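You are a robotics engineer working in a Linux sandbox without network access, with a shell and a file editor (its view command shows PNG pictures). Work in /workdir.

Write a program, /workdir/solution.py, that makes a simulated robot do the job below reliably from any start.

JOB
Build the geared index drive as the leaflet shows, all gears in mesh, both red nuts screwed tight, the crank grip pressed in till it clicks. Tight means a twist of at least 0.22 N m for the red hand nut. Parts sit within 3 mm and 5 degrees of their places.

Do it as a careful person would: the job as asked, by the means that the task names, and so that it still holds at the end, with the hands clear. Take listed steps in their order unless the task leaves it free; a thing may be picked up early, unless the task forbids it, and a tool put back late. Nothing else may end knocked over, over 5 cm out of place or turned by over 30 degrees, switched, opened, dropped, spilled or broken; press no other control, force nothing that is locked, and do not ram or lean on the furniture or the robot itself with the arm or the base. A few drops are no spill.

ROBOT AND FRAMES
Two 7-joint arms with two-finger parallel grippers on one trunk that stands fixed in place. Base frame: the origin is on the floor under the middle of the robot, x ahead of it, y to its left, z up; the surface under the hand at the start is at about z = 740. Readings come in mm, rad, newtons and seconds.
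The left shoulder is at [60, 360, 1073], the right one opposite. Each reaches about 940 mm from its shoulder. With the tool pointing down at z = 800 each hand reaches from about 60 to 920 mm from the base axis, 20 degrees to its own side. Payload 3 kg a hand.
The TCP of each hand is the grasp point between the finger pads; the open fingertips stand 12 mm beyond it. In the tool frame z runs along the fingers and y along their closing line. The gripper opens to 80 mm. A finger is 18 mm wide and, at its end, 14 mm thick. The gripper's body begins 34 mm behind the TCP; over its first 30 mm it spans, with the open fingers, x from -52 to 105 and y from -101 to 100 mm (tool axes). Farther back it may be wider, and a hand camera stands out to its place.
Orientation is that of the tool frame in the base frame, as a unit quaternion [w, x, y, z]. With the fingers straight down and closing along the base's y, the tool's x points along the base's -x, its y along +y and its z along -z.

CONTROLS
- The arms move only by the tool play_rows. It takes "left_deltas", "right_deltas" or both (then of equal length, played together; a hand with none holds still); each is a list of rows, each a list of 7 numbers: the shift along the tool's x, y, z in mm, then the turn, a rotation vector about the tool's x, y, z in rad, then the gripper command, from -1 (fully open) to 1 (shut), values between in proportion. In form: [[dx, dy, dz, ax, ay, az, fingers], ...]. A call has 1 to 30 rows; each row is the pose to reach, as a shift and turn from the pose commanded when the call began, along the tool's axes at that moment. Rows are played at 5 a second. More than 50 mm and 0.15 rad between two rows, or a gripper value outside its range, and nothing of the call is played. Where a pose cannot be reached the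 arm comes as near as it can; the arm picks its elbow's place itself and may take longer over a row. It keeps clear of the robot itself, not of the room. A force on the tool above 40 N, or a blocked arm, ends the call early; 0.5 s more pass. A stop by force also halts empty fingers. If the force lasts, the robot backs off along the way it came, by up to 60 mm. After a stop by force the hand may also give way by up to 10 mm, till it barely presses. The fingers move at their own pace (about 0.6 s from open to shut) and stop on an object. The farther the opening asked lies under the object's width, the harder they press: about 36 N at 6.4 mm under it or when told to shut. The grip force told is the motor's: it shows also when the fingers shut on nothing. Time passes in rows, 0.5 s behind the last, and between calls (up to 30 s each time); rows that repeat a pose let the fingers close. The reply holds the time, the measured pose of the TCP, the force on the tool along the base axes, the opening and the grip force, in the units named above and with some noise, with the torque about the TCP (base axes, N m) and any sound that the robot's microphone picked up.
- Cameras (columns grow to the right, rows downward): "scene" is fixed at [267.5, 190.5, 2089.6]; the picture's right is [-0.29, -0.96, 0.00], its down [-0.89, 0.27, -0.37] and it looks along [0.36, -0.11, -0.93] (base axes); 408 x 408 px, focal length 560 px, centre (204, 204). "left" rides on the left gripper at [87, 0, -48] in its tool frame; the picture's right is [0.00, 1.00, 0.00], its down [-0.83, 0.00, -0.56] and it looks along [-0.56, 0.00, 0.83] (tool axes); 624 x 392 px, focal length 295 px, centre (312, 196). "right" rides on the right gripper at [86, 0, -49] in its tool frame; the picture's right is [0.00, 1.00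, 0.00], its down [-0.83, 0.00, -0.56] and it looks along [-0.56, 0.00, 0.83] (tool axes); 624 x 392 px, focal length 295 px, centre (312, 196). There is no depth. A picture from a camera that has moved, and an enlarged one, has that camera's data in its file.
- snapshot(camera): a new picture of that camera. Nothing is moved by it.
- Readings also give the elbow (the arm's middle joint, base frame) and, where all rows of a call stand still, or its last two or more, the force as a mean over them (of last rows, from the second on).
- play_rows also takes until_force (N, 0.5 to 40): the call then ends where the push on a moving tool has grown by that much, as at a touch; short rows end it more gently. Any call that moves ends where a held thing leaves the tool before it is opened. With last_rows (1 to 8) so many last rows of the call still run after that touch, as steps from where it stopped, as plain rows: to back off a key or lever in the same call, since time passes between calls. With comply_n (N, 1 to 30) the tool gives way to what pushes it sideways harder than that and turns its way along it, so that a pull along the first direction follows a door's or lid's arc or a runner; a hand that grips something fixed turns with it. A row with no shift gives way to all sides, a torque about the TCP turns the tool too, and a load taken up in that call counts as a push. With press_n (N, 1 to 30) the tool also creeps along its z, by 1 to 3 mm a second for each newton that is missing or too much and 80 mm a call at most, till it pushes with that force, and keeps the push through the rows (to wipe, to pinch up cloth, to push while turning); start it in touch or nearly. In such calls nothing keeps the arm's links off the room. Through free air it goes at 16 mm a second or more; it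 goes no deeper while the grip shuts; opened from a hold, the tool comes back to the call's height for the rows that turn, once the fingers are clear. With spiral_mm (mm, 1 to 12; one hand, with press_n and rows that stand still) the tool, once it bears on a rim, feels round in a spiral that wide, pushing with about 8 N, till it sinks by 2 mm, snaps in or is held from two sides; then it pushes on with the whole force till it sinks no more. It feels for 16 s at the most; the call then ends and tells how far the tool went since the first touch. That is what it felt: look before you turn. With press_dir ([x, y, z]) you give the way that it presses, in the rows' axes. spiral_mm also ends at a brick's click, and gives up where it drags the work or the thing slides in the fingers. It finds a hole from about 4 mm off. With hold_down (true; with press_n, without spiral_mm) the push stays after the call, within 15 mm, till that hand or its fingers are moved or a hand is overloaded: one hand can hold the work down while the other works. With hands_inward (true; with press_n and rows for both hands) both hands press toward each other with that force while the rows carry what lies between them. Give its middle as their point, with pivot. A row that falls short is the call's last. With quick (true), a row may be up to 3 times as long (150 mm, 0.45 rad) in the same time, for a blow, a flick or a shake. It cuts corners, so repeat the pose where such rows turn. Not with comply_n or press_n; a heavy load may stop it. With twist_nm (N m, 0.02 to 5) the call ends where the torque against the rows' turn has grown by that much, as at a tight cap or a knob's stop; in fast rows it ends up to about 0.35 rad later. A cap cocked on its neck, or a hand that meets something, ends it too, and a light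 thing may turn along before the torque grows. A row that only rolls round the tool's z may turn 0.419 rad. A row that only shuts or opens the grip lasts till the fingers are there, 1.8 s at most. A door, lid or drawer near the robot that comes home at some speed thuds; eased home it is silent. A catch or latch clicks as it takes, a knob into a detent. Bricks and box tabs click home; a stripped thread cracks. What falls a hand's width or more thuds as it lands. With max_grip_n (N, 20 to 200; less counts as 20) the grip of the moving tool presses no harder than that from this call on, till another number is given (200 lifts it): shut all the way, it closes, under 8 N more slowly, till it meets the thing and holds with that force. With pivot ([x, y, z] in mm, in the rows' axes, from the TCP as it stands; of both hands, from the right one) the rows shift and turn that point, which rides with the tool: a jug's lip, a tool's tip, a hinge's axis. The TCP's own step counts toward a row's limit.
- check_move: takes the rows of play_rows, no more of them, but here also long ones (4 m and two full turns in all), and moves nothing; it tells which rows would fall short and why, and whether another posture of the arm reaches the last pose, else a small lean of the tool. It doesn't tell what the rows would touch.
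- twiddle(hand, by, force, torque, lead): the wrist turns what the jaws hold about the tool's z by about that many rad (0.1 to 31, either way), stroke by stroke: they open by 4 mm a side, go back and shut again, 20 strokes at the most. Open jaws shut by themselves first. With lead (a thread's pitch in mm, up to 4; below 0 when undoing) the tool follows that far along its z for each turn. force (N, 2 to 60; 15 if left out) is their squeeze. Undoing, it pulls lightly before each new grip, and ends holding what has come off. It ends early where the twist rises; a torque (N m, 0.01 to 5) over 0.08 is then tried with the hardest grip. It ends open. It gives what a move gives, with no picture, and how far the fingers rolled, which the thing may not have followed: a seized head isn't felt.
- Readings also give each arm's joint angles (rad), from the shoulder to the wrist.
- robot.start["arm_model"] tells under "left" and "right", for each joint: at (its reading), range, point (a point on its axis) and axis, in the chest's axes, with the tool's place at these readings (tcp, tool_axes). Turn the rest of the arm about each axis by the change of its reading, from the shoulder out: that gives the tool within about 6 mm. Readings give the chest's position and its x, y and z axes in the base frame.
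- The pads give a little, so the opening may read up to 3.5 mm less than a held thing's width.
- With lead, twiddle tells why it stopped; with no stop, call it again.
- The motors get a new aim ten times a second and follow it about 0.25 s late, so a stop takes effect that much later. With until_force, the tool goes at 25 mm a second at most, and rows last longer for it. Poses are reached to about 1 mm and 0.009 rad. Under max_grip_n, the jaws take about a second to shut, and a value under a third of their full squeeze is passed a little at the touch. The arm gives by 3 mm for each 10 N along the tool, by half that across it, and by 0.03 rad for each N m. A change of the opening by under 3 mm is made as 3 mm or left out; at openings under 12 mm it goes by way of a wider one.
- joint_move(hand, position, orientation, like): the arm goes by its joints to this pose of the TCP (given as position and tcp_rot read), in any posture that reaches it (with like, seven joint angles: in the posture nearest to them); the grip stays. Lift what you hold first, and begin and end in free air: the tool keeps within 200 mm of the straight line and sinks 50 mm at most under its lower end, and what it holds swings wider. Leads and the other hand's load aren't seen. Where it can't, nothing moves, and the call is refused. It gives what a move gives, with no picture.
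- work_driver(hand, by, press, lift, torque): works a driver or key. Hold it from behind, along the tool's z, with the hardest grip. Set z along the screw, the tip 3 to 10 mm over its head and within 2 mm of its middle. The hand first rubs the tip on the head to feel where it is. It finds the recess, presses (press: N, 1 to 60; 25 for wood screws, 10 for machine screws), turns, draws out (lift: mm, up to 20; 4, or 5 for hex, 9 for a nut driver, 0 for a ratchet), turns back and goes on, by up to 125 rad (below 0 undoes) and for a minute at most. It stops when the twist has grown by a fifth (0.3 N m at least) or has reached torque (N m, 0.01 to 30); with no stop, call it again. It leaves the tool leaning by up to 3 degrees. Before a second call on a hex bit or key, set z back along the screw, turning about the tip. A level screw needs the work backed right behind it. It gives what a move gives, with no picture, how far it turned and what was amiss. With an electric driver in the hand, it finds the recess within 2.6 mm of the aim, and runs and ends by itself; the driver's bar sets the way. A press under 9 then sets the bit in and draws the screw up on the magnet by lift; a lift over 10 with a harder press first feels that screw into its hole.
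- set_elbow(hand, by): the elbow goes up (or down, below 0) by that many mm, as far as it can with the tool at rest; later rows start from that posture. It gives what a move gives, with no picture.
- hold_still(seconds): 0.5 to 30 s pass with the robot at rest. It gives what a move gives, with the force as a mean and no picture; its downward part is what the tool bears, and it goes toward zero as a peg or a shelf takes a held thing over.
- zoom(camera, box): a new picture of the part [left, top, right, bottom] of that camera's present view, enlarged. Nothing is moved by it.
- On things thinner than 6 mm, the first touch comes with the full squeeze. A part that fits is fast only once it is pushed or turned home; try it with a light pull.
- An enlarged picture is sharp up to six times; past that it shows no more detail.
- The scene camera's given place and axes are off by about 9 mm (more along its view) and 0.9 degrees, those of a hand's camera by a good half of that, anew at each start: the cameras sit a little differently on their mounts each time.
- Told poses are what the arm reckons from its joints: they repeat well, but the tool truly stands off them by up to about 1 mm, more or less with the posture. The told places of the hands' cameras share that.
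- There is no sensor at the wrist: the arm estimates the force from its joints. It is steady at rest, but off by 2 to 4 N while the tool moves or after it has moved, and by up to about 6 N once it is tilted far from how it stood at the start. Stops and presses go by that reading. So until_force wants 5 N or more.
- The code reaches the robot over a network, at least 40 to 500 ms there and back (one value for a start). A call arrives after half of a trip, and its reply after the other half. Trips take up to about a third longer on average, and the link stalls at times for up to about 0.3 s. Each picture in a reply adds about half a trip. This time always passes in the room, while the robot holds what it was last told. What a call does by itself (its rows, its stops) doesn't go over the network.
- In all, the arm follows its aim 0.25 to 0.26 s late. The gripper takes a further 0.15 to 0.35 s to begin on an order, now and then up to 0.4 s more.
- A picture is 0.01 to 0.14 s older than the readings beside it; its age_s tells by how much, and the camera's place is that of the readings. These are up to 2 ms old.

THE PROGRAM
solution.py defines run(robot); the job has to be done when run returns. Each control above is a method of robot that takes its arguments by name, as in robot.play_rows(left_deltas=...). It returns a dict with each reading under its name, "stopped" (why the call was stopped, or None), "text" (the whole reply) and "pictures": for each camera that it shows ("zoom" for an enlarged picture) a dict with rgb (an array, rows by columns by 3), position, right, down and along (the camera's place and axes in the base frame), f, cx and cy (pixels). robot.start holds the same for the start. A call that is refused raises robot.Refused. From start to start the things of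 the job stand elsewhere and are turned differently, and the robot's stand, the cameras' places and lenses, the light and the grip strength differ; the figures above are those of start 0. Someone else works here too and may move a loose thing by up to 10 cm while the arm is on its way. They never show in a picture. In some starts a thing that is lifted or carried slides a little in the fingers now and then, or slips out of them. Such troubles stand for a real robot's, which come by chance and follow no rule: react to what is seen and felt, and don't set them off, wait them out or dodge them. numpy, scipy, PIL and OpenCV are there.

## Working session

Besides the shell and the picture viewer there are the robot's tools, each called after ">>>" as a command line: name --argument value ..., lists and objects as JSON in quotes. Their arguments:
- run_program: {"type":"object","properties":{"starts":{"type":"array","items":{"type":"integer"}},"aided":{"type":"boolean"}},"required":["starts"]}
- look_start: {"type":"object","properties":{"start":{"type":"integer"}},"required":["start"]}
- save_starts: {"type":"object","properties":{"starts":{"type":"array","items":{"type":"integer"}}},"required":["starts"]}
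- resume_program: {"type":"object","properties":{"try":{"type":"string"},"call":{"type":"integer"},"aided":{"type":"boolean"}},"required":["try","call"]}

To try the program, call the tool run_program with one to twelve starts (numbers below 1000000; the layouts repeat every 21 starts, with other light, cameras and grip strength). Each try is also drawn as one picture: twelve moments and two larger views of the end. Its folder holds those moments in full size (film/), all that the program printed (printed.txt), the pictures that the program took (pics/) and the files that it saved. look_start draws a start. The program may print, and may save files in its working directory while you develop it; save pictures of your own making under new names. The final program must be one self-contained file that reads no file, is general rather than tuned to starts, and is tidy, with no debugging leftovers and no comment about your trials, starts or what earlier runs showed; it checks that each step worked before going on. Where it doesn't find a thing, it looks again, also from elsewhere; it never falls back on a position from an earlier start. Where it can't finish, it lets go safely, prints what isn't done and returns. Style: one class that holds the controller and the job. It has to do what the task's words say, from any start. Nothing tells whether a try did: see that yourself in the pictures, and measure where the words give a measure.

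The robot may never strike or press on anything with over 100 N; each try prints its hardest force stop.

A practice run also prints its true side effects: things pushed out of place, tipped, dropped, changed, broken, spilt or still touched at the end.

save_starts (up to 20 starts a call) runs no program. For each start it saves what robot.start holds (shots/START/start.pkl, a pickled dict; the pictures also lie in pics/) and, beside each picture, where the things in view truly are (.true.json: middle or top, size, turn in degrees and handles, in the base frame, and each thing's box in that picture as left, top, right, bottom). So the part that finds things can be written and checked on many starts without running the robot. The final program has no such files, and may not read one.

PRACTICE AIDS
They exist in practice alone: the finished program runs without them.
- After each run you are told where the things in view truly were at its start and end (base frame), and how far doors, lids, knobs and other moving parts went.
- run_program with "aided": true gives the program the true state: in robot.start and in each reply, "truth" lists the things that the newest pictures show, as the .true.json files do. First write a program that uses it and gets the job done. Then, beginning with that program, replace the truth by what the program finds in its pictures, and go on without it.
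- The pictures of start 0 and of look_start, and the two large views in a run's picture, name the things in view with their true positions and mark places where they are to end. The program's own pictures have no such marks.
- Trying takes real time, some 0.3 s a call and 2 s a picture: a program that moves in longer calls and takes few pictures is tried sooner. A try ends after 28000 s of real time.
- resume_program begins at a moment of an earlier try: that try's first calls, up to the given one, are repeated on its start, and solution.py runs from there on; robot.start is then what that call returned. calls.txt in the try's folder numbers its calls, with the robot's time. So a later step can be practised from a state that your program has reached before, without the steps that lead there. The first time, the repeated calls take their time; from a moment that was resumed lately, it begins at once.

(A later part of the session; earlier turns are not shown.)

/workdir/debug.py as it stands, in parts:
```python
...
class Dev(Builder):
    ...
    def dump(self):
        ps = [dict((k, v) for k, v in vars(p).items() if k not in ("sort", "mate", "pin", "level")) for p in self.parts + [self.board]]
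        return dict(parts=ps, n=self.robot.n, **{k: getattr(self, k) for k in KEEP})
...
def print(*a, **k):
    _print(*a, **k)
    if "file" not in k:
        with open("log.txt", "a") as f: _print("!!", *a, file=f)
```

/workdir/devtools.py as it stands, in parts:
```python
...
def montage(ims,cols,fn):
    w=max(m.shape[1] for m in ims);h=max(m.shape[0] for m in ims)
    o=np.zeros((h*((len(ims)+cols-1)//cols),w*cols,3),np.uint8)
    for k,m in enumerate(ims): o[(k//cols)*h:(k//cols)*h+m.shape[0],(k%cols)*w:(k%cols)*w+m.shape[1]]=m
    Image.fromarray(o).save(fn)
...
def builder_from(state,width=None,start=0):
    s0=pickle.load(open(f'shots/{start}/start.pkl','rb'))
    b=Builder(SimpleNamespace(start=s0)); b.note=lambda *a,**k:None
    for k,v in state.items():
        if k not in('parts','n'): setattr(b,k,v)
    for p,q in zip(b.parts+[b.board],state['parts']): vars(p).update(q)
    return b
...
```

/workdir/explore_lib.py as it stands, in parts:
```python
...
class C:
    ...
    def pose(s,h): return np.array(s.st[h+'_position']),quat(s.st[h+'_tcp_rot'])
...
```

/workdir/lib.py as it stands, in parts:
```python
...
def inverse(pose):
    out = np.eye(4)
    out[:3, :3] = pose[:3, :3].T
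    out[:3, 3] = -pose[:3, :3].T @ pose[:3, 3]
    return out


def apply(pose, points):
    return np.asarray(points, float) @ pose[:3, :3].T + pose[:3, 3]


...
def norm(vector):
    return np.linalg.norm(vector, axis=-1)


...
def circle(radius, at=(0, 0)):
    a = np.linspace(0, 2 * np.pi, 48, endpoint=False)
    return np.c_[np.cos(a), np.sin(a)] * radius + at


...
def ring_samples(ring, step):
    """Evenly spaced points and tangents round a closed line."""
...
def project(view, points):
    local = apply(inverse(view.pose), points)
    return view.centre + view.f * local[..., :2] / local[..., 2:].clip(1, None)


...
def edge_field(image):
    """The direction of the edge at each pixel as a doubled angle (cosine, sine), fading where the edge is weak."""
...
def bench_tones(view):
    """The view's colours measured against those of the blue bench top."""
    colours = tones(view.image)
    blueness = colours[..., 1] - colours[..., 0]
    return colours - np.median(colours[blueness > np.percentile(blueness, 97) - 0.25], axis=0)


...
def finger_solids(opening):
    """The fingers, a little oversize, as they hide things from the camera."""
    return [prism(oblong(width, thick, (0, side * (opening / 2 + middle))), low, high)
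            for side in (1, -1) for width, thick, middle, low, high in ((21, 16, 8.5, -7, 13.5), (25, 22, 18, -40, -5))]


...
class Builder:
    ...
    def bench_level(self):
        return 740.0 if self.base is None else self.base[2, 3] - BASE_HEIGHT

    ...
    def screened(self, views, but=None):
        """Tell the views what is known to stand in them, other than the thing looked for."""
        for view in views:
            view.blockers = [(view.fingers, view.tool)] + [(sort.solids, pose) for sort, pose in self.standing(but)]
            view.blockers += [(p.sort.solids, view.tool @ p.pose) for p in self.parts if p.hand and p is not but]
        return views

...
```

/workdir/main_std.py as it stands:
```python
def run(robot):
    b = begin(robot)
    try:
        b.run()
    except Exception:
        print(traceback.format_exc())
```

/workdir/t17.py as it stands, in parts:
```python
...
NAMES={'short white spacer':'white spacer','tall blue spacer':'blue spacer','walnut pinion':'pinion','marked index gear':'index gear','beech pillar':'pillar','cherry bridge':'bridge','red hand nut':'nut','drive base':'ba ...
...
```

>>> run_program --starts '[42,43,44,45,46,47,48,49]' --aided true

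```text
start 42: the program ran to its end; ended at 610 s after 478 calls; force stops 0; side effects: none; picture: runs/018_start42/film.png
truly, at the start (base frame, mm): short white spacer middle [655.0, 321.0, 753.0], turned -73.0 degrees; short white spacer middle [637.0, 378.0, 753.0], turned -73.0 degrees; tall blue spacer middle [620.0, 436.0, 759.0], turned -73.0 degrees; middle gear middle [644.0, -158.0, 752.0], turned -103.0 degrees; crank gear middle [895.0, 293.0, 760.0], turned -98.0 degrees; walnut pinion middle [648.0, -308.0, 746.0], turned -109.0 degrees; marked index gear middle [796.0, -334.0, 752.0], turned -88.0 degrees; beech pillar middle [717.0, 339.0, 771.0], turned -73.0 degrees; beech pillar middle [700.0, 397.0, 771.0], turned -73.0 degrees; cherry bridge middle [861.0, 22.0, 746.0], turned -91.0 degrees; crank arm middle [848.0, 401.0, 746.0], turned -87.0 degrees; red hand nut middle [765.0, -174.0, 749.0], turned -60.0 degrees; red hand nut middle [828.0, -178.0, 749.0], turned -69.0 degrees; crank grip middle [683.0, 454.0, 771.0], turned -73.0 degrees; drive base middle [730.0, 70.0, 785.0], turned -90.0 degrees; peg board middle [668.0, 390.0, 751.0], turned -73.0 degrees
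truly, at the end (base frame, mm): short white spacer middle [691.0, 355.0, 753.0], turned 64.0 degrees; short white spacer middle [666.0, 157.0, 762.0], turned -70.0 degrees; tall blue spacer middle [685.0, 272.0, 751.0], turned -3.0 degrees; middle gear middle [691.0, -54.0, 770.0], turned -103.0 degrees; walnut pinion middle [757.0, 64.0, 764.0], turned -109.0 degrees; marked index gear middle [765.0, -291.0, 752.0], turned -88.0 degrees; beech pillar middle [718.0, 324.0, 758.0], turned -104.0 degrees; beech pillar middle [663.0, 83.0, 767.0], turned -88.0 degrees; cherry bridge middle [861.0, 22.0, 746.0], turned -91.0 degrees; crank arm middle [716.0, 209.0, 764.0], turned -92.0 degrees; red hand nut middle [693.0, -117.0, 750.0], turned -134.0 degrees; red hand nut middle [902.0, -157.0, 749.0], turned -116.0 degrees; crank grip middle [764.0, 454.0, 751.0], turned -84.0 degrees; drive base middle [730.0, 70.0, 785.0], turned -90.0 degrees; drive leaflet middle [1048.0, -34.0, 873.0], turned -99.0 degrees; peg board middle [668.0, 390.0, 751.0], turned -73.0 degrees

start 43: the program ran to its end; ended at 478 s after 414 calls; force stops 0; side effects: none; picture: runs/018_start43/film.png
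truly, at the start (base frame, mm): short white spacer middle [564.0, 281.0, 753.0], turned -95.0 degrees; short white spacer middle [569.0, 341.0, 753.0], turned -95.0 degrees; tall blue spacer middle [574.0, 401.0, 759.0], turned -95.0 degrees; middle gear middle [680.0, -161.0, 752.0], turned -79.0 degrees; crank gear middle [823.0, 317.0, 760.0], turned -86.0 degrees; walnut pinion middle [575.0, -316.0, 746.0], turned -94.0 degrees; marked index gear middle [811.0, -330.0, 752.0], turned -109.0 degrees; beech pillar middle [628.0, 276.0, 771.0], turned -95.0 degrees; beech pillar middle [633.0, 336.0, 771.0], turned -95.0 degrees; cherry bridge middle [865.0, 87.0, 746.0], turned -91.0 degrees; crank arm middle [761.0, 431.0, 746.0], turned -73.0 degrees; red hand nut middle [819.0, -124.0, 749.0], turned -72.0 degrees; red hand nut middle [801.0, -212.0, 749.0], turned -72.0 degrees; crank grip middle [638.0, 395.0, 771.0], turned -95.0 degrees; peg board middle [601.0, 341.0, 751.0], turned -95.0 degrees; drive base middle [730.0, 70.0, 785.0], turned -90.0 degrees
truly, at the end (base frame, mm): short white spacer middle [671.0, 276.0, 744.0], turned 180.0 degrees; short white spacer middle [599.0, 332.0, 760.0], turned 32.0 degrees; tall blue spacer middle [554.0, 360.0, 759.0], turned -95.0 degrees; middle gear middle [680.0, -162.0, 752.0], turned -78.0 degrees; crank gear middle [736.0, 137.0, 776.0], turned -170.0 degrees; walnut pinion middle [678.0, -184.0, 766.0], turned -87.0 degrees; marked index gear middle [801.0, -155.0, 769.0], turned -113.0 degrees; beech pillar middle [644.0, 264.0, 771.0], turned -100.0 degrees; beech pillar middle [651.0, 305.0, 771.0], turned -98.0 degrees; cherry bridge middle [865.0, 87.0, 746.0], turned -91.0 degrees;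 crank arm middle [722.0, 289.0, 746.0], turned -73.0 degrees; red hand nut middle [809.0, -211.0, 752.0], turned -71.0 degrees; crank grip middle [680.0, 252.0, 751.0], turned -56.0 degrees; peg board middle [601.0, 342.0, 751.0], turned -95.0 degrees; drive base middle [730.0, 70.0, 785.0], turned -90.0 degrees

start 44: the program ran to its end; ended at 535 s after 457 calls; force stops 0; side effects: none; picture: runs/018_start44/film.png
truly, at the start (base frame, mm): short white spacer middle [588.0, 330.0, 753.0], turned -102.0 degrees; short white spacer middle [600.0, 389.0, 753.0], turned -102.0 degrees; tall blue spacer middle [612.0, 448.0, 759.0], turned -102.0 degrees; middle gear middle [608.0, -163.0, 752.0], turned -63.0 degrees; crank gear middle [787.0, 275.0, 760.0], turned -81.0 degrees; walnut pinion middle [636.0, -332.0, 746.0], turned -84.0 degrees; marked index gear middle [836.0, -289.0, 752.0], turned -101.0 degrees; beech pillar middle [652.0, 317.0, 771.0], turned -102.0 degrees; beech pillar middle [664.0, 376.0, 771.0], turned -102.0 degrees; cherry bridge middle [877.0, 42.0, 746.0], turned -87.0 degrees; crank arm middle [891.0, 386.0, 746.0], turned -100.0 degrees; red hand nut middle [717.0, -158.0, 749.0], turned -79.0 degrees; red hand nut middle [802.0, -146.0, 749.0], turned -128.0 degrees; crank grip middle [676.0, 434.0, 771.0], turned -102.0 degrees; peg board middle [632.0, 385.0, 751.0], turned -102.0 degrees; drive base middle [730.0, 70.0, 785.0], turned -90.0 degrees
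truly, at the end (base frame, mm): short white spacer middle [614.0, 222.0, 744.0], turned -97.0 degrees; short white spacer middle [619.0, 333.0, 753.0], turned -98.0 degrees; tall blue spacer middle [671.0, 354.0, 760.0], turned -145.0 degrees; middle gear middle [693.0, 15.0, 770.0], turned -63.0 degrees; crank gear middle [786.0, 287.0, 760.0], turned -80.0 degrees; walnut pinion middle [706.0, -21.0, 776.0], turned -75.0 degrees; marked index gear middle [827.0, -183.0, 764.0], turned -106.0 degrees; beech pillar middle [721.0, 72.0, 780.0], turned -101.0 degrees; beech pillar middle [889.0, 240.0, 749.0], turned -59.0 degrees; cherry bridge middle [877.0, 42.0, 746.0], turned -87.0 degrees; crank arm middle [756.0, 258.0, 752.0], turned -35.0 degrees; red hand nut middle [751.0, -132.0, 749.0], turned -79.0 degrees; crank grip middle [719.0, 365.0, 751.0], turned -102.0 degrees; peg board middle [632.0, 385.0, 751.0], turned -102.0 degrees; drive base middle [730.0, 70.0, 785.0], turned -90.0 degrees

start 45: the program ran to its end; ended at 603 s after 458 calls; force stops 0; side effects: drive riser on the floor; picture: runs/018_start45/film.png
truly, at the start (base frame, mm): short white spacer middle [594.0, 294.0, 753.0], turned -83.0 degrees; short white spacer middle [587.0, 353.0, 753.0], turned -83.0 degrees; tall blue spacer middle [580.0, 413.0, 759.0], turned -83.0 degrees; middle gear middle [685.0, -179.0, 752.0], turned -91.0 degrees; crank gear middle [795.0, 288.0, 760.0], turned -106.0 degrees; walnut pinion middle [684.0, -321.0, 746.0], turned -97.0 degrees; marked index gear middle [847.0, -305.0, 752.0], turned -79.0 degrees; beech pillar middle [659.0, 301.0, 771.0], turned -83.0 degrees; beech pillar middle [652.0, 361.0, 771.0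], turned -83.0 degrees; cherry bridge middle [877.0, 82.0, 746.0], turned -82.0 degrees; crank arm middle [832.0, 421.0, 746.0], turned -104.0 degrees; red hand nut middle [864.0, -97.0, 749.0], turned -93.0 degrees; red hand nut middle [781.0, -158.0, 749.0], turned -91.0 degrees; crank grip middle [645.0, 421.0, 771.0], turned -83.0 degrees; drive base middle [730.0, 70.0, 785.0], turned -90.0 degrees; peg board middle [619.0, 360.0, 751.0], turned -83.0 degrees
truly, at the end (base frame, mm): short white spacer middle [675.0, 207.0, 762.0], turned -87.0 degrees; short white spacer middle [610.0, 298.0, 753.0], turned -97.0 degrees; tall blue spacer middle [276.0, 59.0, 11.0], turned -20.0 degrees; middle gear middle [817.0, -305.0, 764.0], turned -71.0 degrees; crank gear middle [587.0, 152.0, 758.0], turned 169.0 degrees; walnut pinion middle [739.0, -15.0, 764.0], turned 128.0 degrees; marked index gear middle [847.0, -305.0, 752.0], turned -79.0 degrees; beech pillar middle [850.0, 369.0, 749.0], turned 38.0 degrees; beech pillar middle [682.0, 250.0, 749.0], turned 89.0 degrees; cherry bridge middle [877.0, 82.0, 746.0], turned -82.0 degrees; crank arm middle [889.0, 304.0, 746.0], turned -16.0 degrees; red hand nut middle [905.0, -62.0, 755.0], turned -53.0 degrees; red hand nut middle [763.0, -221.0, 749.0], turned -74.0 degrees; crank grip middle [618.0, 336.0, 760.0], turned 176.0 degrees; peg board middle [619.0, 360.0, 751.0], turned -83.0 degrees; drive base middle [730.0, 70.0, 785.0], turned -90.0 degrees

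start 46: the program ran to its end; ended at 709 s after 462 calls; force stops 0; side effects: drive riser on the floor; picture: runs/018_start46/film.png
truly, at the start (base frame, mm): short white spacer middle [598.0, 309.0, 753.0], turned -94.0 degrees; short white spacer middle [603.0, 369.0, 753.0], turned -94.0 degrees; tall blue spacer middle [607.0, 429.0, 759.0], turned -94.0 degrees; middle gear middle [619.0, -166.0, 752.0], turned -48.0 degrees; crank gear middle [846.0, 312.0, 760.0], turned -63.0 degrees; walnut pinion middle [661.0, -315.0, 746.0], turned -78.0 degrees; marked index gear middle [834.0, -331.0, 752.0], turned -63.0 degrees; beech pillar middle [663.0, 304.0, 771.0], turned -94.0 degrees; beech pillar middle [667.0, 364.0, 771.0], turned -94.0 degrees; cherry bridge middle [865.0, 25.0, 746.0], turned -96.0 degrees; crank arm middle [814.0, 427.0, 746.0], turned -104.0 degrees; red hand nut middle [792.0, -119.0, 749.0], turned -78.0 degrees; red hand nut middle [861.0, -144.0, 749.0], turned -102.0 degrees; crank grip middle [672.0, 424.0, 771.0], turned -94.0 degrees; peg board middle [635.0, 369.0, 751.0], turned -94.0 degrees; drive base middle [730.0, 70.0, 785.0], turned -90.0 degrees
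truly, at the end (base frame, mm): short white spacer middle [669.0, 251.0, 744.0], turned 79.0 degrees; short white spacer middle [688.0, 125.0, 762.0], turned -81.0 degrees; tall blue spacer middle [775.0, 258.0, 11.0], turned 144.0 degrees; middle gear middle [653.0, -28.0, 770.0], turned -48.0 degrees; crank gear middle [840.0, 297.0, 760.0], turned -64.0 degrees; walnut pinion middle [650.0, -290.0, 746.0], turned -78.0 degrees; marked index gear middle [803.0, -182.0, 764.0], turned -72.0 degrees; beech pillar middle [768.0, 249.0, 749.0], turned -79.0 degrees; beech pillar middle [800.0, 179.0, 767.0], turned -91.0 degrees; cherry bridge middle [865.0, 25.0, 746.0], turned -96.0 degrees; crank arm middle [823.0, 420.0, 746.0], turned -104.0 degrees; red hand nut middle [792.0, -254.0, 749.0], turned 96.0 degrees; red hand nut middle [866.0, -142.0, 750.0], turned -102.0 degrees; crank grip middle [729.0, 291.0, 751.0], turned -59.0 degrees; peg board middle [635.0, 369.0, 751.0], turned -94.0 degrees

start 47: the program ran to its end; ended at 638 s after 461 calls; force stops 0; side effects: none; picture: runs/018_start47/film.png
truly, at the start (base frame, mm): short white spacer middle [606.0, 324.0, 753.0], turned -101.0 degrees; short white spacer middle [617.0, 383.0, 753.0], turned -101.0 degrees; tall blue spacer middle [628.0, 442.0, 759.0], turned -101.0 degrees; middle gear middle [618.0, -171.0, 752.0], turned -53.0 degrees; crank gear middle [799.0, 283.0, 760.0], turned -101.0 degrees; walnut pinion middle [713.0, -350.0, 746.0], turned -42.0 degrees; marked index gear middle [845.0, -309.0, 752.0], turned -85.0 degrees; beech pillar middle [670.0, 312.0, 771.0], turned -101.0 degrees; beech pillar middle [681.0, 371.0, 771.0], turned -101.0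 degrees; cherry bridge middle [868.0, 36.0, 746.0], turned -90.0 degrees; crank arm middle [771.0, 413.0, 746.0], turned -78.0 degrees; red hand nut middle [725.0, -175.0, 749.0], turned -74.0 degrees; red hand nut middle [865.0, -134.0, 749.0], turned -60.0 degrees; crank grip middle [692.0, 430.0, 771.0], turned -101.0 degrees; peg board middle [650.0, 379.0, 751.0], turned -101.0 degrees; drive base middle [730.0, 70.0, 785.0], turned -90.0 degrees
truly, at the end (base frame, mm): short white spacer middle [647.0, 247.0, 744.0], turned 115.0 degrees; short white spacer middle [700.0, 206.0, 762.0], turned -97.0 degrees; tall blue spacer middle [693.0, 84.0, 768.0], turned -99.0 degrees; middle gear middle [668.0, -34.0, 770.0], turned -53.0 degrees; crank gear middle [808.0, 268.0, 760.0], turned -101.0 degrees; walnut pinion middle [730.0, 4.0, 764.0], turned 39.0 degrees; marked index gear middle [859.0, -388.0, 752.0], turned -83.0 degrees; beech pillar middle [739.0, 260.0, 749.0], turned 73.0 degrees; beech pillar middle [710.0, 285.0, 749.0], turned 169.0 degrees; cherry bridge middle [869.0, 38.0, 746.0], turned -89.0 degrees; crank arm middle [751.0, 420.0, 746.0], turned -67.0 degrees; red hand nut middle [714.0, 71.0, 773.0], turned -107.0 degrees; red hand nut middle [839.0, -179.0, 749.0], turned 81.0 degrees; crank grip middle [752.0, 294.0, 751.0], turned 145.0 degrees; drive base middle [730.0, 70.0, 785.0], turned -90.0 degrees; peg board middle [650.0, 379.0, 751.0], turned -101.0 degrees

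start 48: the program ran to its end; ended at 514 s after 414 calls; force stops 0; side effects: none; picture: runs/018_start48/film.png
truly, at the start (base frame, mm): short white spacer middle [667.0, 274.0, 753.0], turned -79.0 degrees; short white spacer middle [655.0, 333.0, 753.0], turned -79.0 degrees; tall blue spacer middle [643.0, 392.0, 759.0], turned -79.0 degrees; middle gear middle [673.0, -152.0, 752.0], turned -99.0 degrees; crank gear middle [820.0, 312.0, 760.0], turned -88.0 degrees; walnut pinion middle [668.0, -305.0, 746.0], turned -69.0 degrees; marked index gear middle [818.0, -327.0, 752.0], turned -111.0 degrees; beech pillar middle [731.0, 287.0, 771.0], turned -79.0 degrees; beech pillar middle [719.0, 346.0, 771.0], turned -79.0 degrees; cherry bridge middle [896.0, 157.0, 746.0], turned -85.0 degrees; crank arm middle [826.0, 405.0, 746.0], turned -116.0 degrees; red hand nut middle [810.0, -194.0, 749.0], turned -122.0 degrees; red hand nut middle [888.0, -95.0, 749.0], turned -68.0 degrees; crank grip middle [707.0, 405.0, 771.0], turned -79.0 degrees; peg board middle [687.0, 342.0, 751.0], turned -79.0 degrees; drive base middle [730.0, 70.0, 785.0], turned -90.0 degrees
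truly, at the end (base frame, mm): short white spacer middle [715.0, 236.0, 750.0], turned -62.0 degrees; short white spacer middle [662.0, 186.0, 769.0], turned -78.0 degrees; tall blue spacer middle [952.0, 76.0, 751.0], turned 82.0 degrees; middle gear middle [671.0, -151.0, 752.0], turned -97.0 degrees; crank gear middle [811.0, 316.0, 758.0], turned 44.0 degrees; walnut pinion middle [867.0, 32.0, 746.0], turned -87.0 degrees; marked index gear middle [733.0, -179.0, 754.0], turned 42.0 degrees; cherry bridge middle [897.0, 157.0, 746.0], turned -85.0 degrees; crank arm middle [773.0, 266.0, 754.0], turned -143.0 degrees; red hand nut middle [822.0, -201.0, 749.0], turned -112.0 degrees; red hand nut middle [888.0, -95.0, 749.0], turned -68.0 degrees; crank grip middle [622.0, 272.0, 752.0], turned -54.0 degrees; drive base middle [730.0, 70.0, 785.0], turned -90.0 degrees; peg board middle [687.0, 342.0, 751.0], turned -79.0 degrees; drive leaflet middle [1081.0, 148.0, 873.0], turned -93.0 degrees

start 49: the program ran to its end; ended at 537 s after 455 calls; force stops 0; side effects: none; picture: runs/018_start49/film.png
truly, at the start (base frame, mm): short white spacer middle [564.0, 279.0, 753.0], turned -94.0 degrees; short white spacer middle [568.0, 339.0, 753.0], turned -94.0 degrees; tall blue spacer middle [573.0, 399.0, 759.0], turned -94.0 degrees; middle gear middle [679.0, -174.0, 752.0], turned -76.0 degrees; crank gear middle [748.0, 309.0, 760.0], turned -107.0 degrees; walnut pinion middle [604.0, -296.0, 746.0], turned -110.0 degrees; marked index gear middle [833.0, -307.0, 752.0], turned -87.0 degrees; beech pillar middle [629.0, 274.0, 771.0], turned -94.0 degrees; beech pillar middle [633.0, 334.0, 771.0], turned -94.0 degrees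; cherry bridge middle [880.0, 57.0, 746.0], turned -99.0 degrees; crank arm middle [777.0, 411.0, 746.0], turned -104.0 degrees; red hand nut middle [781.0, -160.0, 749.0], turned -87.0 degrees; red hand nut middle [874.0, -136.0, 749.0], turned -94.0 degrees; crank grip middle [637.0, 394.0, 771.0], turned -94.0 degrees; peg board middle [601.0, 339.0, 751.0], turned -94.0 degrees; drive base middle [730.0, 70.0, 785.0], turned -90.0 degrees
truly, at the end (base frame, mm): short white spacer middle [567.0, 273.0, 757.0], turned -35.0 degrees; short white spacer middle [649.0, 274.0, 753.0], turned -95.0 degrees; tall blue spacer middle [719.0, 118.0, 768.0], turned -97.0 degrees; middle gear middle [575.0, -18.0, 752.0], turned -112.0 degrees; crank gear middle [588.0, 120.0, 760.0], turned 116.0 degrees; walnut pinion middle [637.0, -306.0, 746.0], turned -110.0 degrees; marked index gear middle [703.0, -197.0, 752.0], turned 47.0 degrees; beech pillar middle [712.0, 267.0, 749.0], turned -109.0 degrees; beech pillar middle [723.0, 210.0, 780.0], turned -94.0 degrees; cherry bridge middle [880.0, 57.0, 746.0], turned -99.0 degrees; crank arm middle [774.0, 381.0, 746.0], turned -104.0 degrees; red hand nut middle [776.0, -159.0, 749.0], turned -97.0 degrees; red hand nut middle [868.0, -271.0, 749.0], turned 138.0 degrees; crank grip middle [683.0, 195.0, 769.0], turned -56.0 degrees; peg board middle [601.0, 339.0, 751.0], turned -94.0 degrees; drive base middle [730.0, 70.0, 785.0], turned -90.0 degrees
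```

```bash
cd /workdir; cp main_dev.py main_drop.py; cp main_std.py main_dev.py; grep -h "MAP" runs/018_start4[2-5]/log.txt; grep -h "why" runs/018_start4*/log.txt | cut -c1-170 | awk 'NR%4==0' | head -24; grep -h "^trouble" runs/018*/log.txt | sort | uniq -c; ls runs/018*/drop*.pkl | wc -l
```

```text
MAP [630. 270. 770.] -65 NO+ ok+ ok+ ok+ ok+ ok- NO- ok- ok+ ok+ ok+ NO-
MAP [630. 270. 770.] -50 ok+ ok+ ok+ ok+ ok+ ok+ ok+ ok+ ok+ ok+ ok+ ok-
MAP [630. 270. 770.] -30 ok+ ok+ ok+ ok+ ok+ ok+ ok+ ok+ ok+ ok+ ok+ ok-
MAP [630. 270. 770.] 35 NO+ ok+ ok+ ok+ ok+ ok+ ok+ ok+ ok+ ok+ ok- NO-
MAP [630. 270. 770.] 50 NO+ ok+ ok+ ok+ ok+ ok+ ok+ ok+ ok+ ok+ ok- NO-
MAP [630. 270. 770.] 65 NO- ok- ok+ ok+ ok+ ok+ NO+ ok+ ok+ ok+ ok- NO-
MAP [681. 206. 770.] -65 NO+ ok+ ok+ ok+ ok+ NO- NO- NO- ok+ ok+ ok+ ok-
MAP [681. 206. 770.] -50 ok+ ok+ ok+ ok+ ok+ NO- NO- NO- ok+ ok+ ok+ ok-
MAP [681. 206. 770.] -30 ok+ ok+ ok+ ok+ ok+ ok+ ok+ ok+ ok+ ok+ ok+ NO-
MAP [681. 206. 770.] 35 NO+ ok+ ok+ ok+ ok+ ok+ ok+ ok+ ok+ ok+ ok- NO-
MAP [681. 206. 770.] 50 NO- ok- ok+ ok+ ok+ ok+ ok+ ok+ ok+ ok+ ok- NO-
MAP [681. 206. 770.] 65 NO- NO- ok+ ok+ ok+ ok+ NO+ ok+ ok+ ok+ ok- NO-
MAP [688. 378. 770.] -65 NO+ ok+ ok+ ok+ ok+ NO- NO- NO- ok+ ok+ ok+ ok-
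MAP [688. 378. 770.] -50 ok+ ok+ ok+ ok+ ok+ ok- NO- ok- ok+ ok+ ok+ ok-
MAP [688. 378. 770.] -30 ok+ ok+ ok+ ok+ ok+ ok+ ok+ ok+ ok+ ok+ ok+ ok-
MAP [688. 378. 770.] 35 ok+ ok+ ok+ ok+ ok+ ok+ ok+ ok+ ok+ ok+ ok- NO-
MAP [688. 378. 770.] 50 NO- ok- ok+ ok+ ok+ ok+ ok+ ok+ ok+ ok+ ok- NO-
MAP [688. 378. 770.] 65 NO- NO- ok+ ok+ ok+ ok+ NO+ ok+ ok+ ok+ ok- NO-
MAP [789. 200. 770.] -65 NO+ ok+ NO+ NO- NO- NO- NO- NO- NO- NO- ok+ ok-
MAP [789. 200. 770.] -50 ok+ ok+ ok+ NO+ NO- NO- NO- NO- NO- NO+ ok+ ok-
MAP [789. 200. 770.] -30 NO+ ok+ ok+ ok+ NO- NO- NO- NO- NO- ok+ ok+ NO-
MAP [789. 200. 770.] 35 NO- NO- NO- ok+ ok+ ok+ ok+ ok+ ok+ ok+ NO- NO-
MAP [789. 200. 770.] 50 NO- NO- NO- ok+ ok+ ok+ ok+ ok+ ok+ ok+ NO- NO-
MAP [789. 200. 770.] 65 NO- NO- NO- ok- ok+ ok+ NO+ ok+ ok+ ok- NO- NO-
   why 65 0 left hand would fall short: row 5 (row 5: joint 5 at its end (1 is at the shoulder); short by 22.0 mm and 0.192 rad; no clear posture reaches the last pose fr
   why -65 -180 left hand would fall short: row 13 (row 13: joint 5 at its end (1 is at the shoulder); short by 8.0 mm and 0.192 rad; no clear posture reaches the last po
   why -50 -90 left hand would fall short: row 4, 5, 6, 7 (row 4: the arm is stretched; short by 17.0 mm and 0.244 rad; another posture of the arm reaches the last pose)
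   why -65 -180 left hand would fall short: row 14, 15 (row 14: joint 5 at its end (1 is at the shoulder); short by 1.0 mm and 0.646 rad; no clear posture reaches the las
   why -65 -180 left hand would fall short: row 13 (row 13: joint 5 at its end (1 is at the shoulder); short by 8.0 mm and 0.209 rad; no clear posture reaches the last po
   why 50 -180 left hand would fall short: row 13 (row 13: joint 2, 7 at its end (1 is at the shoulder); short by 2.0 mm and 0.454 rad; another posture of the arm reaches
   why -30 -180 left hand would fall short: row 13, 14 (row 13: joint 7 at its end (1 is at the shoulder); short by 2.0 mm and 0.192 rad; another posture of the arm reach
      1 trouble no clear way for the hand
      1 trouble the crank gear isn't where it was seen
      2 trouble the fingers met something over the middle gear
      1 trouble the fingers met something over the nut
      2 trouble the index gear isn't where it was seen
      1 trouble the nut has moved
      1 trouble the nut isn't where it was seen
93
```

```bash
cd /workdir && cat > t19.py <<'E'
from devtools import *
import glob,sys
from t17 import NAMES
def load_drop(fn):
    d=pickle.load(open(fn,'rb')); vs=[]
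    for w in d['views']:
        v=SimpleNamespace(**w); v.image=cv2.imdecode(w['image'],1).astype(np.float32); v.blockers=[]; v.fingers=finger_solids(80); vs.append(v)
    b=builder_from(d['state']); part=b.parts[d['index']]
    T=[t for tr in d['truth'] if tr for t in tr if NAMES.get(t['name'],t['name'])==part.sort.name and 'centre' in t]
    return b,vs,part,T,d
if __name__=='__main__':
    known={}
    for fn in sorted(glob.glob('runs/018*/drop*.pkl')):
        b,vs,part,T,d=load_drop(fn)
        prev=known.setdefault(fn[:16],[])
        T=[t for t in T if not any(p.pose is not None and p.sort is part.sort and norm(p.pose[:2,3]-t['centre'][:2])<8 for p in b.parts) and not any(n==part.sort.name and norm(np.array(c)-t['centre'])<5 for n,c in prev)]
        t=T[0] if T else None
        if t: prev.append((part.sort.name,t['centre']))
        d['answer']=t; pickle.dump(d,open(fn,'wb'))
        print(fn[14:16]+'/'+fn[-6:-4],part.sort.name[:9],(f"z{t['centre'][2]:.0f} t{t['tilt']} d{norm(part.last_seen[:2]-t['centre'][:2]):.0f} h{part.last_seen[2]-740:.0f}" if t else None),end=' | ')
E
python3 t19.py; python3 - <<'E'
from t19 import *
ims=[]
for fn in ['runs/018_start43/drop08.pkl','runs/018_start42/drop09.pkl']:
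    b,vs,part,T,d=load_drop(fn); print(part.sort.name,d['answer'])
    ims+=[v.image.astype(np.uint8) for v in vs[:2]]
montage(ims,2,'pics/m.png')
E
```

```text
42/00 blue spac z768 t0 d14 h82 | 42/01 pillar z758 t90 d49 h74 | 42/02 index gea z752 t0 d1 h63 | 42/03 nut z753 t41 d29 h91 | 42/04 pillar z767 t90 d35 h94 | 42/05 pinion z764 t0 d2 h106 | 42/06 crank gri z751 t91 d70 h75 | 42/07 white spa z762 t0 d4 h93 | 42/08 nut z749 t180 d47 h101 | 42/09 white spa z753 t180 d119 h108 | 42/10 crank gea z66 t0 d662 h141 | 42/11 crank arm z764 t0 d40 h156 | 42/12 middle ge z770 t1 d1 h150 | 43/00 white spa z744 t0 d54 h82 | 43/01 pinion z767 t19 d7 h74 | 43/02 crank arm z746 t0 d14 h66 | 43/03 white spa z760 t90 d47 h73 | 43/04 index gea z771 t0 d1 h48 | 43/05 crank gri z751 t91 d57 h55 | 43/06 blue spac z759 t0 d1 h53 | 43/07 pillar z771 t0 d2 h61 | 43/08 crank gea z776 t125 d41 h130 | 43/09 pillar z771 t0 d1 h52 | 44/00 white spa z744 t0 d4 h66 | 44/01 crank arm z752 t24 d33 h97 | 44/02 nut z749 t180 d63 h50 | 44/03 blue spac z760 t90 d33 h80 | 44/04 pillar z749 t90 d126 h165 | 44/05 nut z749 t0 d1 h35 | 44/06 white spa z753 t0 d19 h130 | 44/07 pillar z780 t0 d2 h67 | 44/08 middle ge z770 t0 d1 h118 | 44/09 index gea z764 t12 d10 h100 | 44/10 pinion z776 t0 d13 h101 | 44/11 crank gri z751 t91 d26 h57 | 45/00 white spa z762 t0 d11 h92 | 45/01 blue spac z11 t90 d392 h74 | 45/02 middle ge z764 t180 d306 h168 | 45/03 pillar z750 t90 d49 h104 | 45/04 nut z749 t180 d166 h166 | 45/05 crank arm z746 t0 d74 h95 | 45/06 pinion z764 t180 d16 h159 | 45/07 nut z755 t155 d38 h58 | 45/08 white spa z753 t180 d20 h58 | 45/09 crank gea z758 t125 d146 h136 | 45/10 pillar z749 t90 d193 h82 | 45/11 crank gri z760 t91 d115 h95 | 46/00 white spa z762 t180 d14 h136 | 46/01 nut z749 t180 d160 h71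 | 46/02 pinion z746 t0 d8 h30 | 46/03 crank arm z746 t0 d8 h63 | 46/04 white spa z744 t0 d37 h80 | 46/05 index gea z764 t11 d2 h55 | 46/06 pillar z767 t90 d60 h146 | 46/07 crank gea z760 t0 d41 h61 | 46/08 pillar z749 t90 d31 h125 | 46/09 crank gri z751 t91 d79 h88 | 46/10 middle ge z770 t0 d1 h48 | 46/11 blue spac z11 t90 d233 h66 | 47/00 middle ge z770 t0 d1 h137 | 47/01 pillar z749 t90 d35 h114 | 47/02 crank arm z746 t0 d5 h57 | 47/03 nut z749 t180 d88 h132 | 47/04 crank gri z751 t91 d82 h75 | 47/05 pinion z764 t180 d25 h108 | 47/06 white spa z744 t180 d45 h57 | 47/07 nut z773 t90 d23 h86 | 47/08 crank gea z760 t0 d4 h56 | 47/09 white spa z762 t0 d3 h56 | 47/10 pillar z749 t90 d53 h103 | 47/11 blue spac z768 t0 d1 h106 | 48/00 index gea z754 t170 d113 h137 | 48/01 crank gea z758 t125 d104 h102 | 48/02 blue spac z751 t90 d197 h104 | 48/03 crank arm z753 t13 d66 h133 | 48/04 crank gri z752 t94 d95 h74 | 48/05 white spa z750 t140 d39 h111 | 48/06 white spa z769 t90 d8 h63 | 48/07 pillar z758 t90 d51 h70 | 48/08 pillar z771 t0 d1 h52 | 48/09 pinion z746 t0 d126 h135 | 49/00 nut z753 t36 d98 h76 | 49/01 crank arm z746 t0 d10 h44 | 49/02 middle ge z752 t180 d139 h153 | 49/03 crank gri z769 t91 d32 h49 | 49/04 pillar z749 t90 d52 h53 | 49/05 white spa z753 t0 d3 h64 | 49/06 pinion z746 t0 d1 h96 | 49/07 index gea z752 t180 d130 h174 | 49/08 crank gea z760 t0 d78 h88 | 49/09 pillar z780 t0 d0 h97 | 49/10 blue spac z768 t0 d7 h82 | 49/11 white spa z757 t23 d11 h88 | crank gear {'name': 'crank gear', 'centre': [736.0, 137.0, 776.0], 'size': [55.0, 55.0, 40.0], 'yaw': -170.0, 'tilt': 125, 'foot_top_z': [742.0, 810.0]}
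white spacer {'name': 'short white spacer', 'centre': [691.0, 355.0, 753.0], 'size': [24.0, 24.0, 8.0], 'yaw': 64.0, 'tilt': 180, 'foot_top_z': [749.0, 757.0]}
```

View /workdir/pics/m.png

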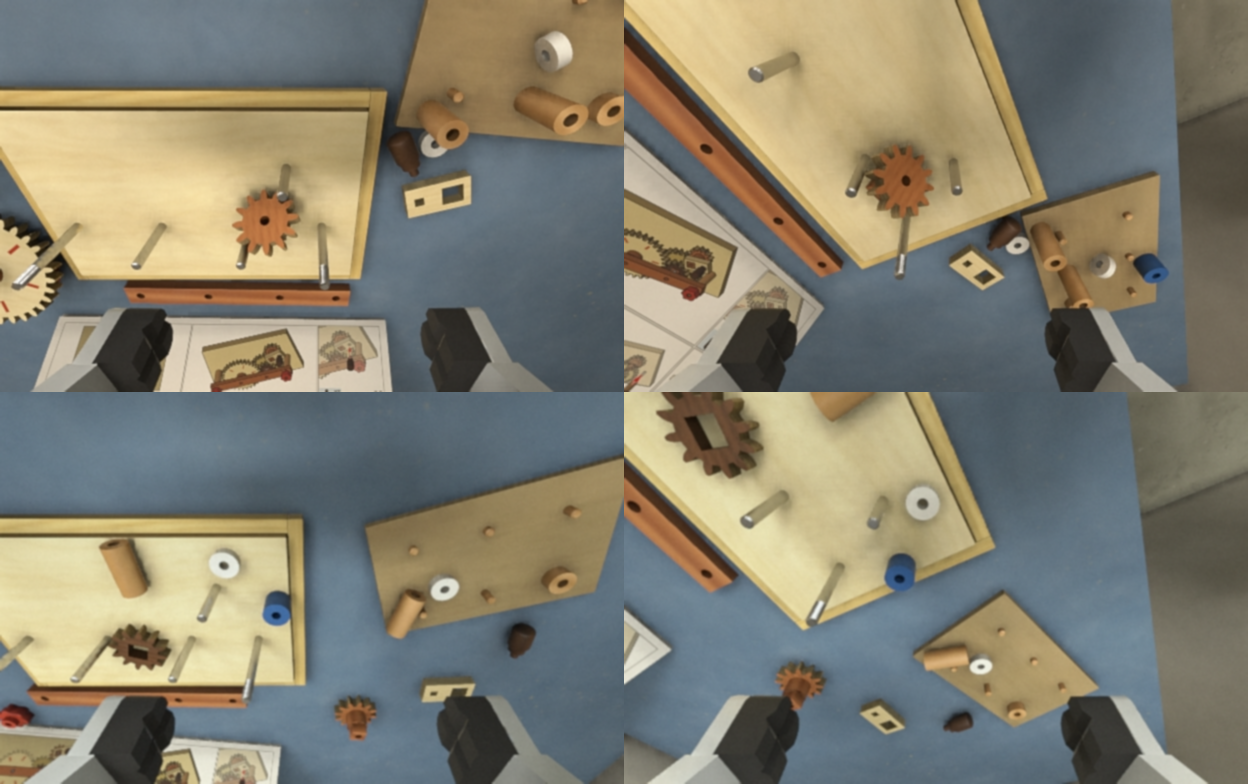

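```bash
cd /workdir && cat > stray.py <<'E'


# ---------------------------------------------------------------- finding things that have fallen

def fill_hull(canvas, view, points, value):
    local = apply(inverse(view.pose), points)
    if (local[:, 2] > 15).sum() > 2:
        hull = cv2.convexHull(np.int32(project(view, points[local[:, 2] > 15]).round()))
        cv2.fillConvexPoly(canvas, hull, value)


def signs_of(view, sort, top, leaflet):
    """Per pixel, from -1 to 1, how much it looks like this sort and unlike the known things; 0 where it can't tell.

    top and leaflet are points that outline the bench top and the leaflet.
    """
    colours, field = bench_tones(view), edge_field(view.image)
    owner, outlined = (np.zeros(view.size[::-1], np.uint8) for _ in range(2))
    fill_hull(owner, view, top, 2)
    fill_hull(owner, view, leaflet, 0)
    known = sorted(enumerate(view.blockers), key=lambda b: (b[0] == 0, apply(b[1][1], [0, 0, b[1][0][0].high])[2]))
    for i, (solids, pose) in known:
        for j, solid in enumerate(solids):
            corners = np.vstack([np.c_[solid.outline, np.full(len(solid.outline), z)] for z in (solid.low, solid.high)])
            broad = np.ptp(solid.outline, axis=0).min() > 100
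            fill_hull(owner, view, apply(pose, corners), 3 + i * 3 + j if broad else 1)
    unlike = np.zeros(owner.shape)
    for k in np.unique(owner[owner > 1]):
        usual = np.median(colours[owner == k], axis=0)
        unlike[owner == k] = norm((colours[owner == k] - usual) / [0.05, 0.07, 0.4])
    square = np.ones((7, 7), np.uint8)
    inner = (cv2.erode(owner, square) == cv2.dilate(owner, square)) & (owner > 1)
    edges = cv2.morphologyEx(np.float32(norm(field) * inner), cv2.MORPH_CLOSE, np.ones((15, 15), np.uint8))
    tint = (colours - sort.colour + [0, 0, 0.25]) / [0.16, 0.2, 0.7]
    like = np.exp(-0.5 * (tint ** 4).sum(-1))
    seen = like * np.maximum((unlike - 1).clip(0, 1) * np.where(inner, 1, 0.7), (2 * edges - 0.6).clip(0, 1))
    return np.float32(np.where(owner == 1, 0.4 * like - 0.2, 2 * seen - 1) * (owner > 0))
E
cat > t20.py <<'E'
from t19 import *
exec(open('stray.py').read())
def bench_points(b):
    p=b.bench.reshape(-1,2); p=ring_samples(np.float64(p),20)[0]; return np.c_[p,np.full(len(p),b.bench_level())]
if __name__=='__main__':
    ims=[]
    for c in sys.argv[1:]:
        b,vs,part,T,d=load_drop(f'runs/018_start{c[:2]}/drop{c[3:]}.pkl'); b.screened(vs)
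        v=vs[0]; s=signs_of(v,part.sort,bench_points(b),b.leaflet)
        im=np.dstack([(s*127+127)]*3).astype(np.uint8); p=project(v,np.array(d['answer']['centre'])); cv2.circle(im,tuple(p.round().astype(int)),40,(255,0,0))
        cv2.putText(im,part.sort.name,(5,20),0,.7,(255,255,0),2)
        ims+=[cv2.resize(x,None,fx=.55,fy=.55,interpolation=cv2.INTER_AREA) for x in (v.image.astype(np.uint8),im)]
    montage(ims,4,'pics/m.png')
E
python3 t20.py 42/01 42/11 44/01 44/09 44/03 48/03 45/03 42/12 49/00 48/02
```

```text
(no output)
```

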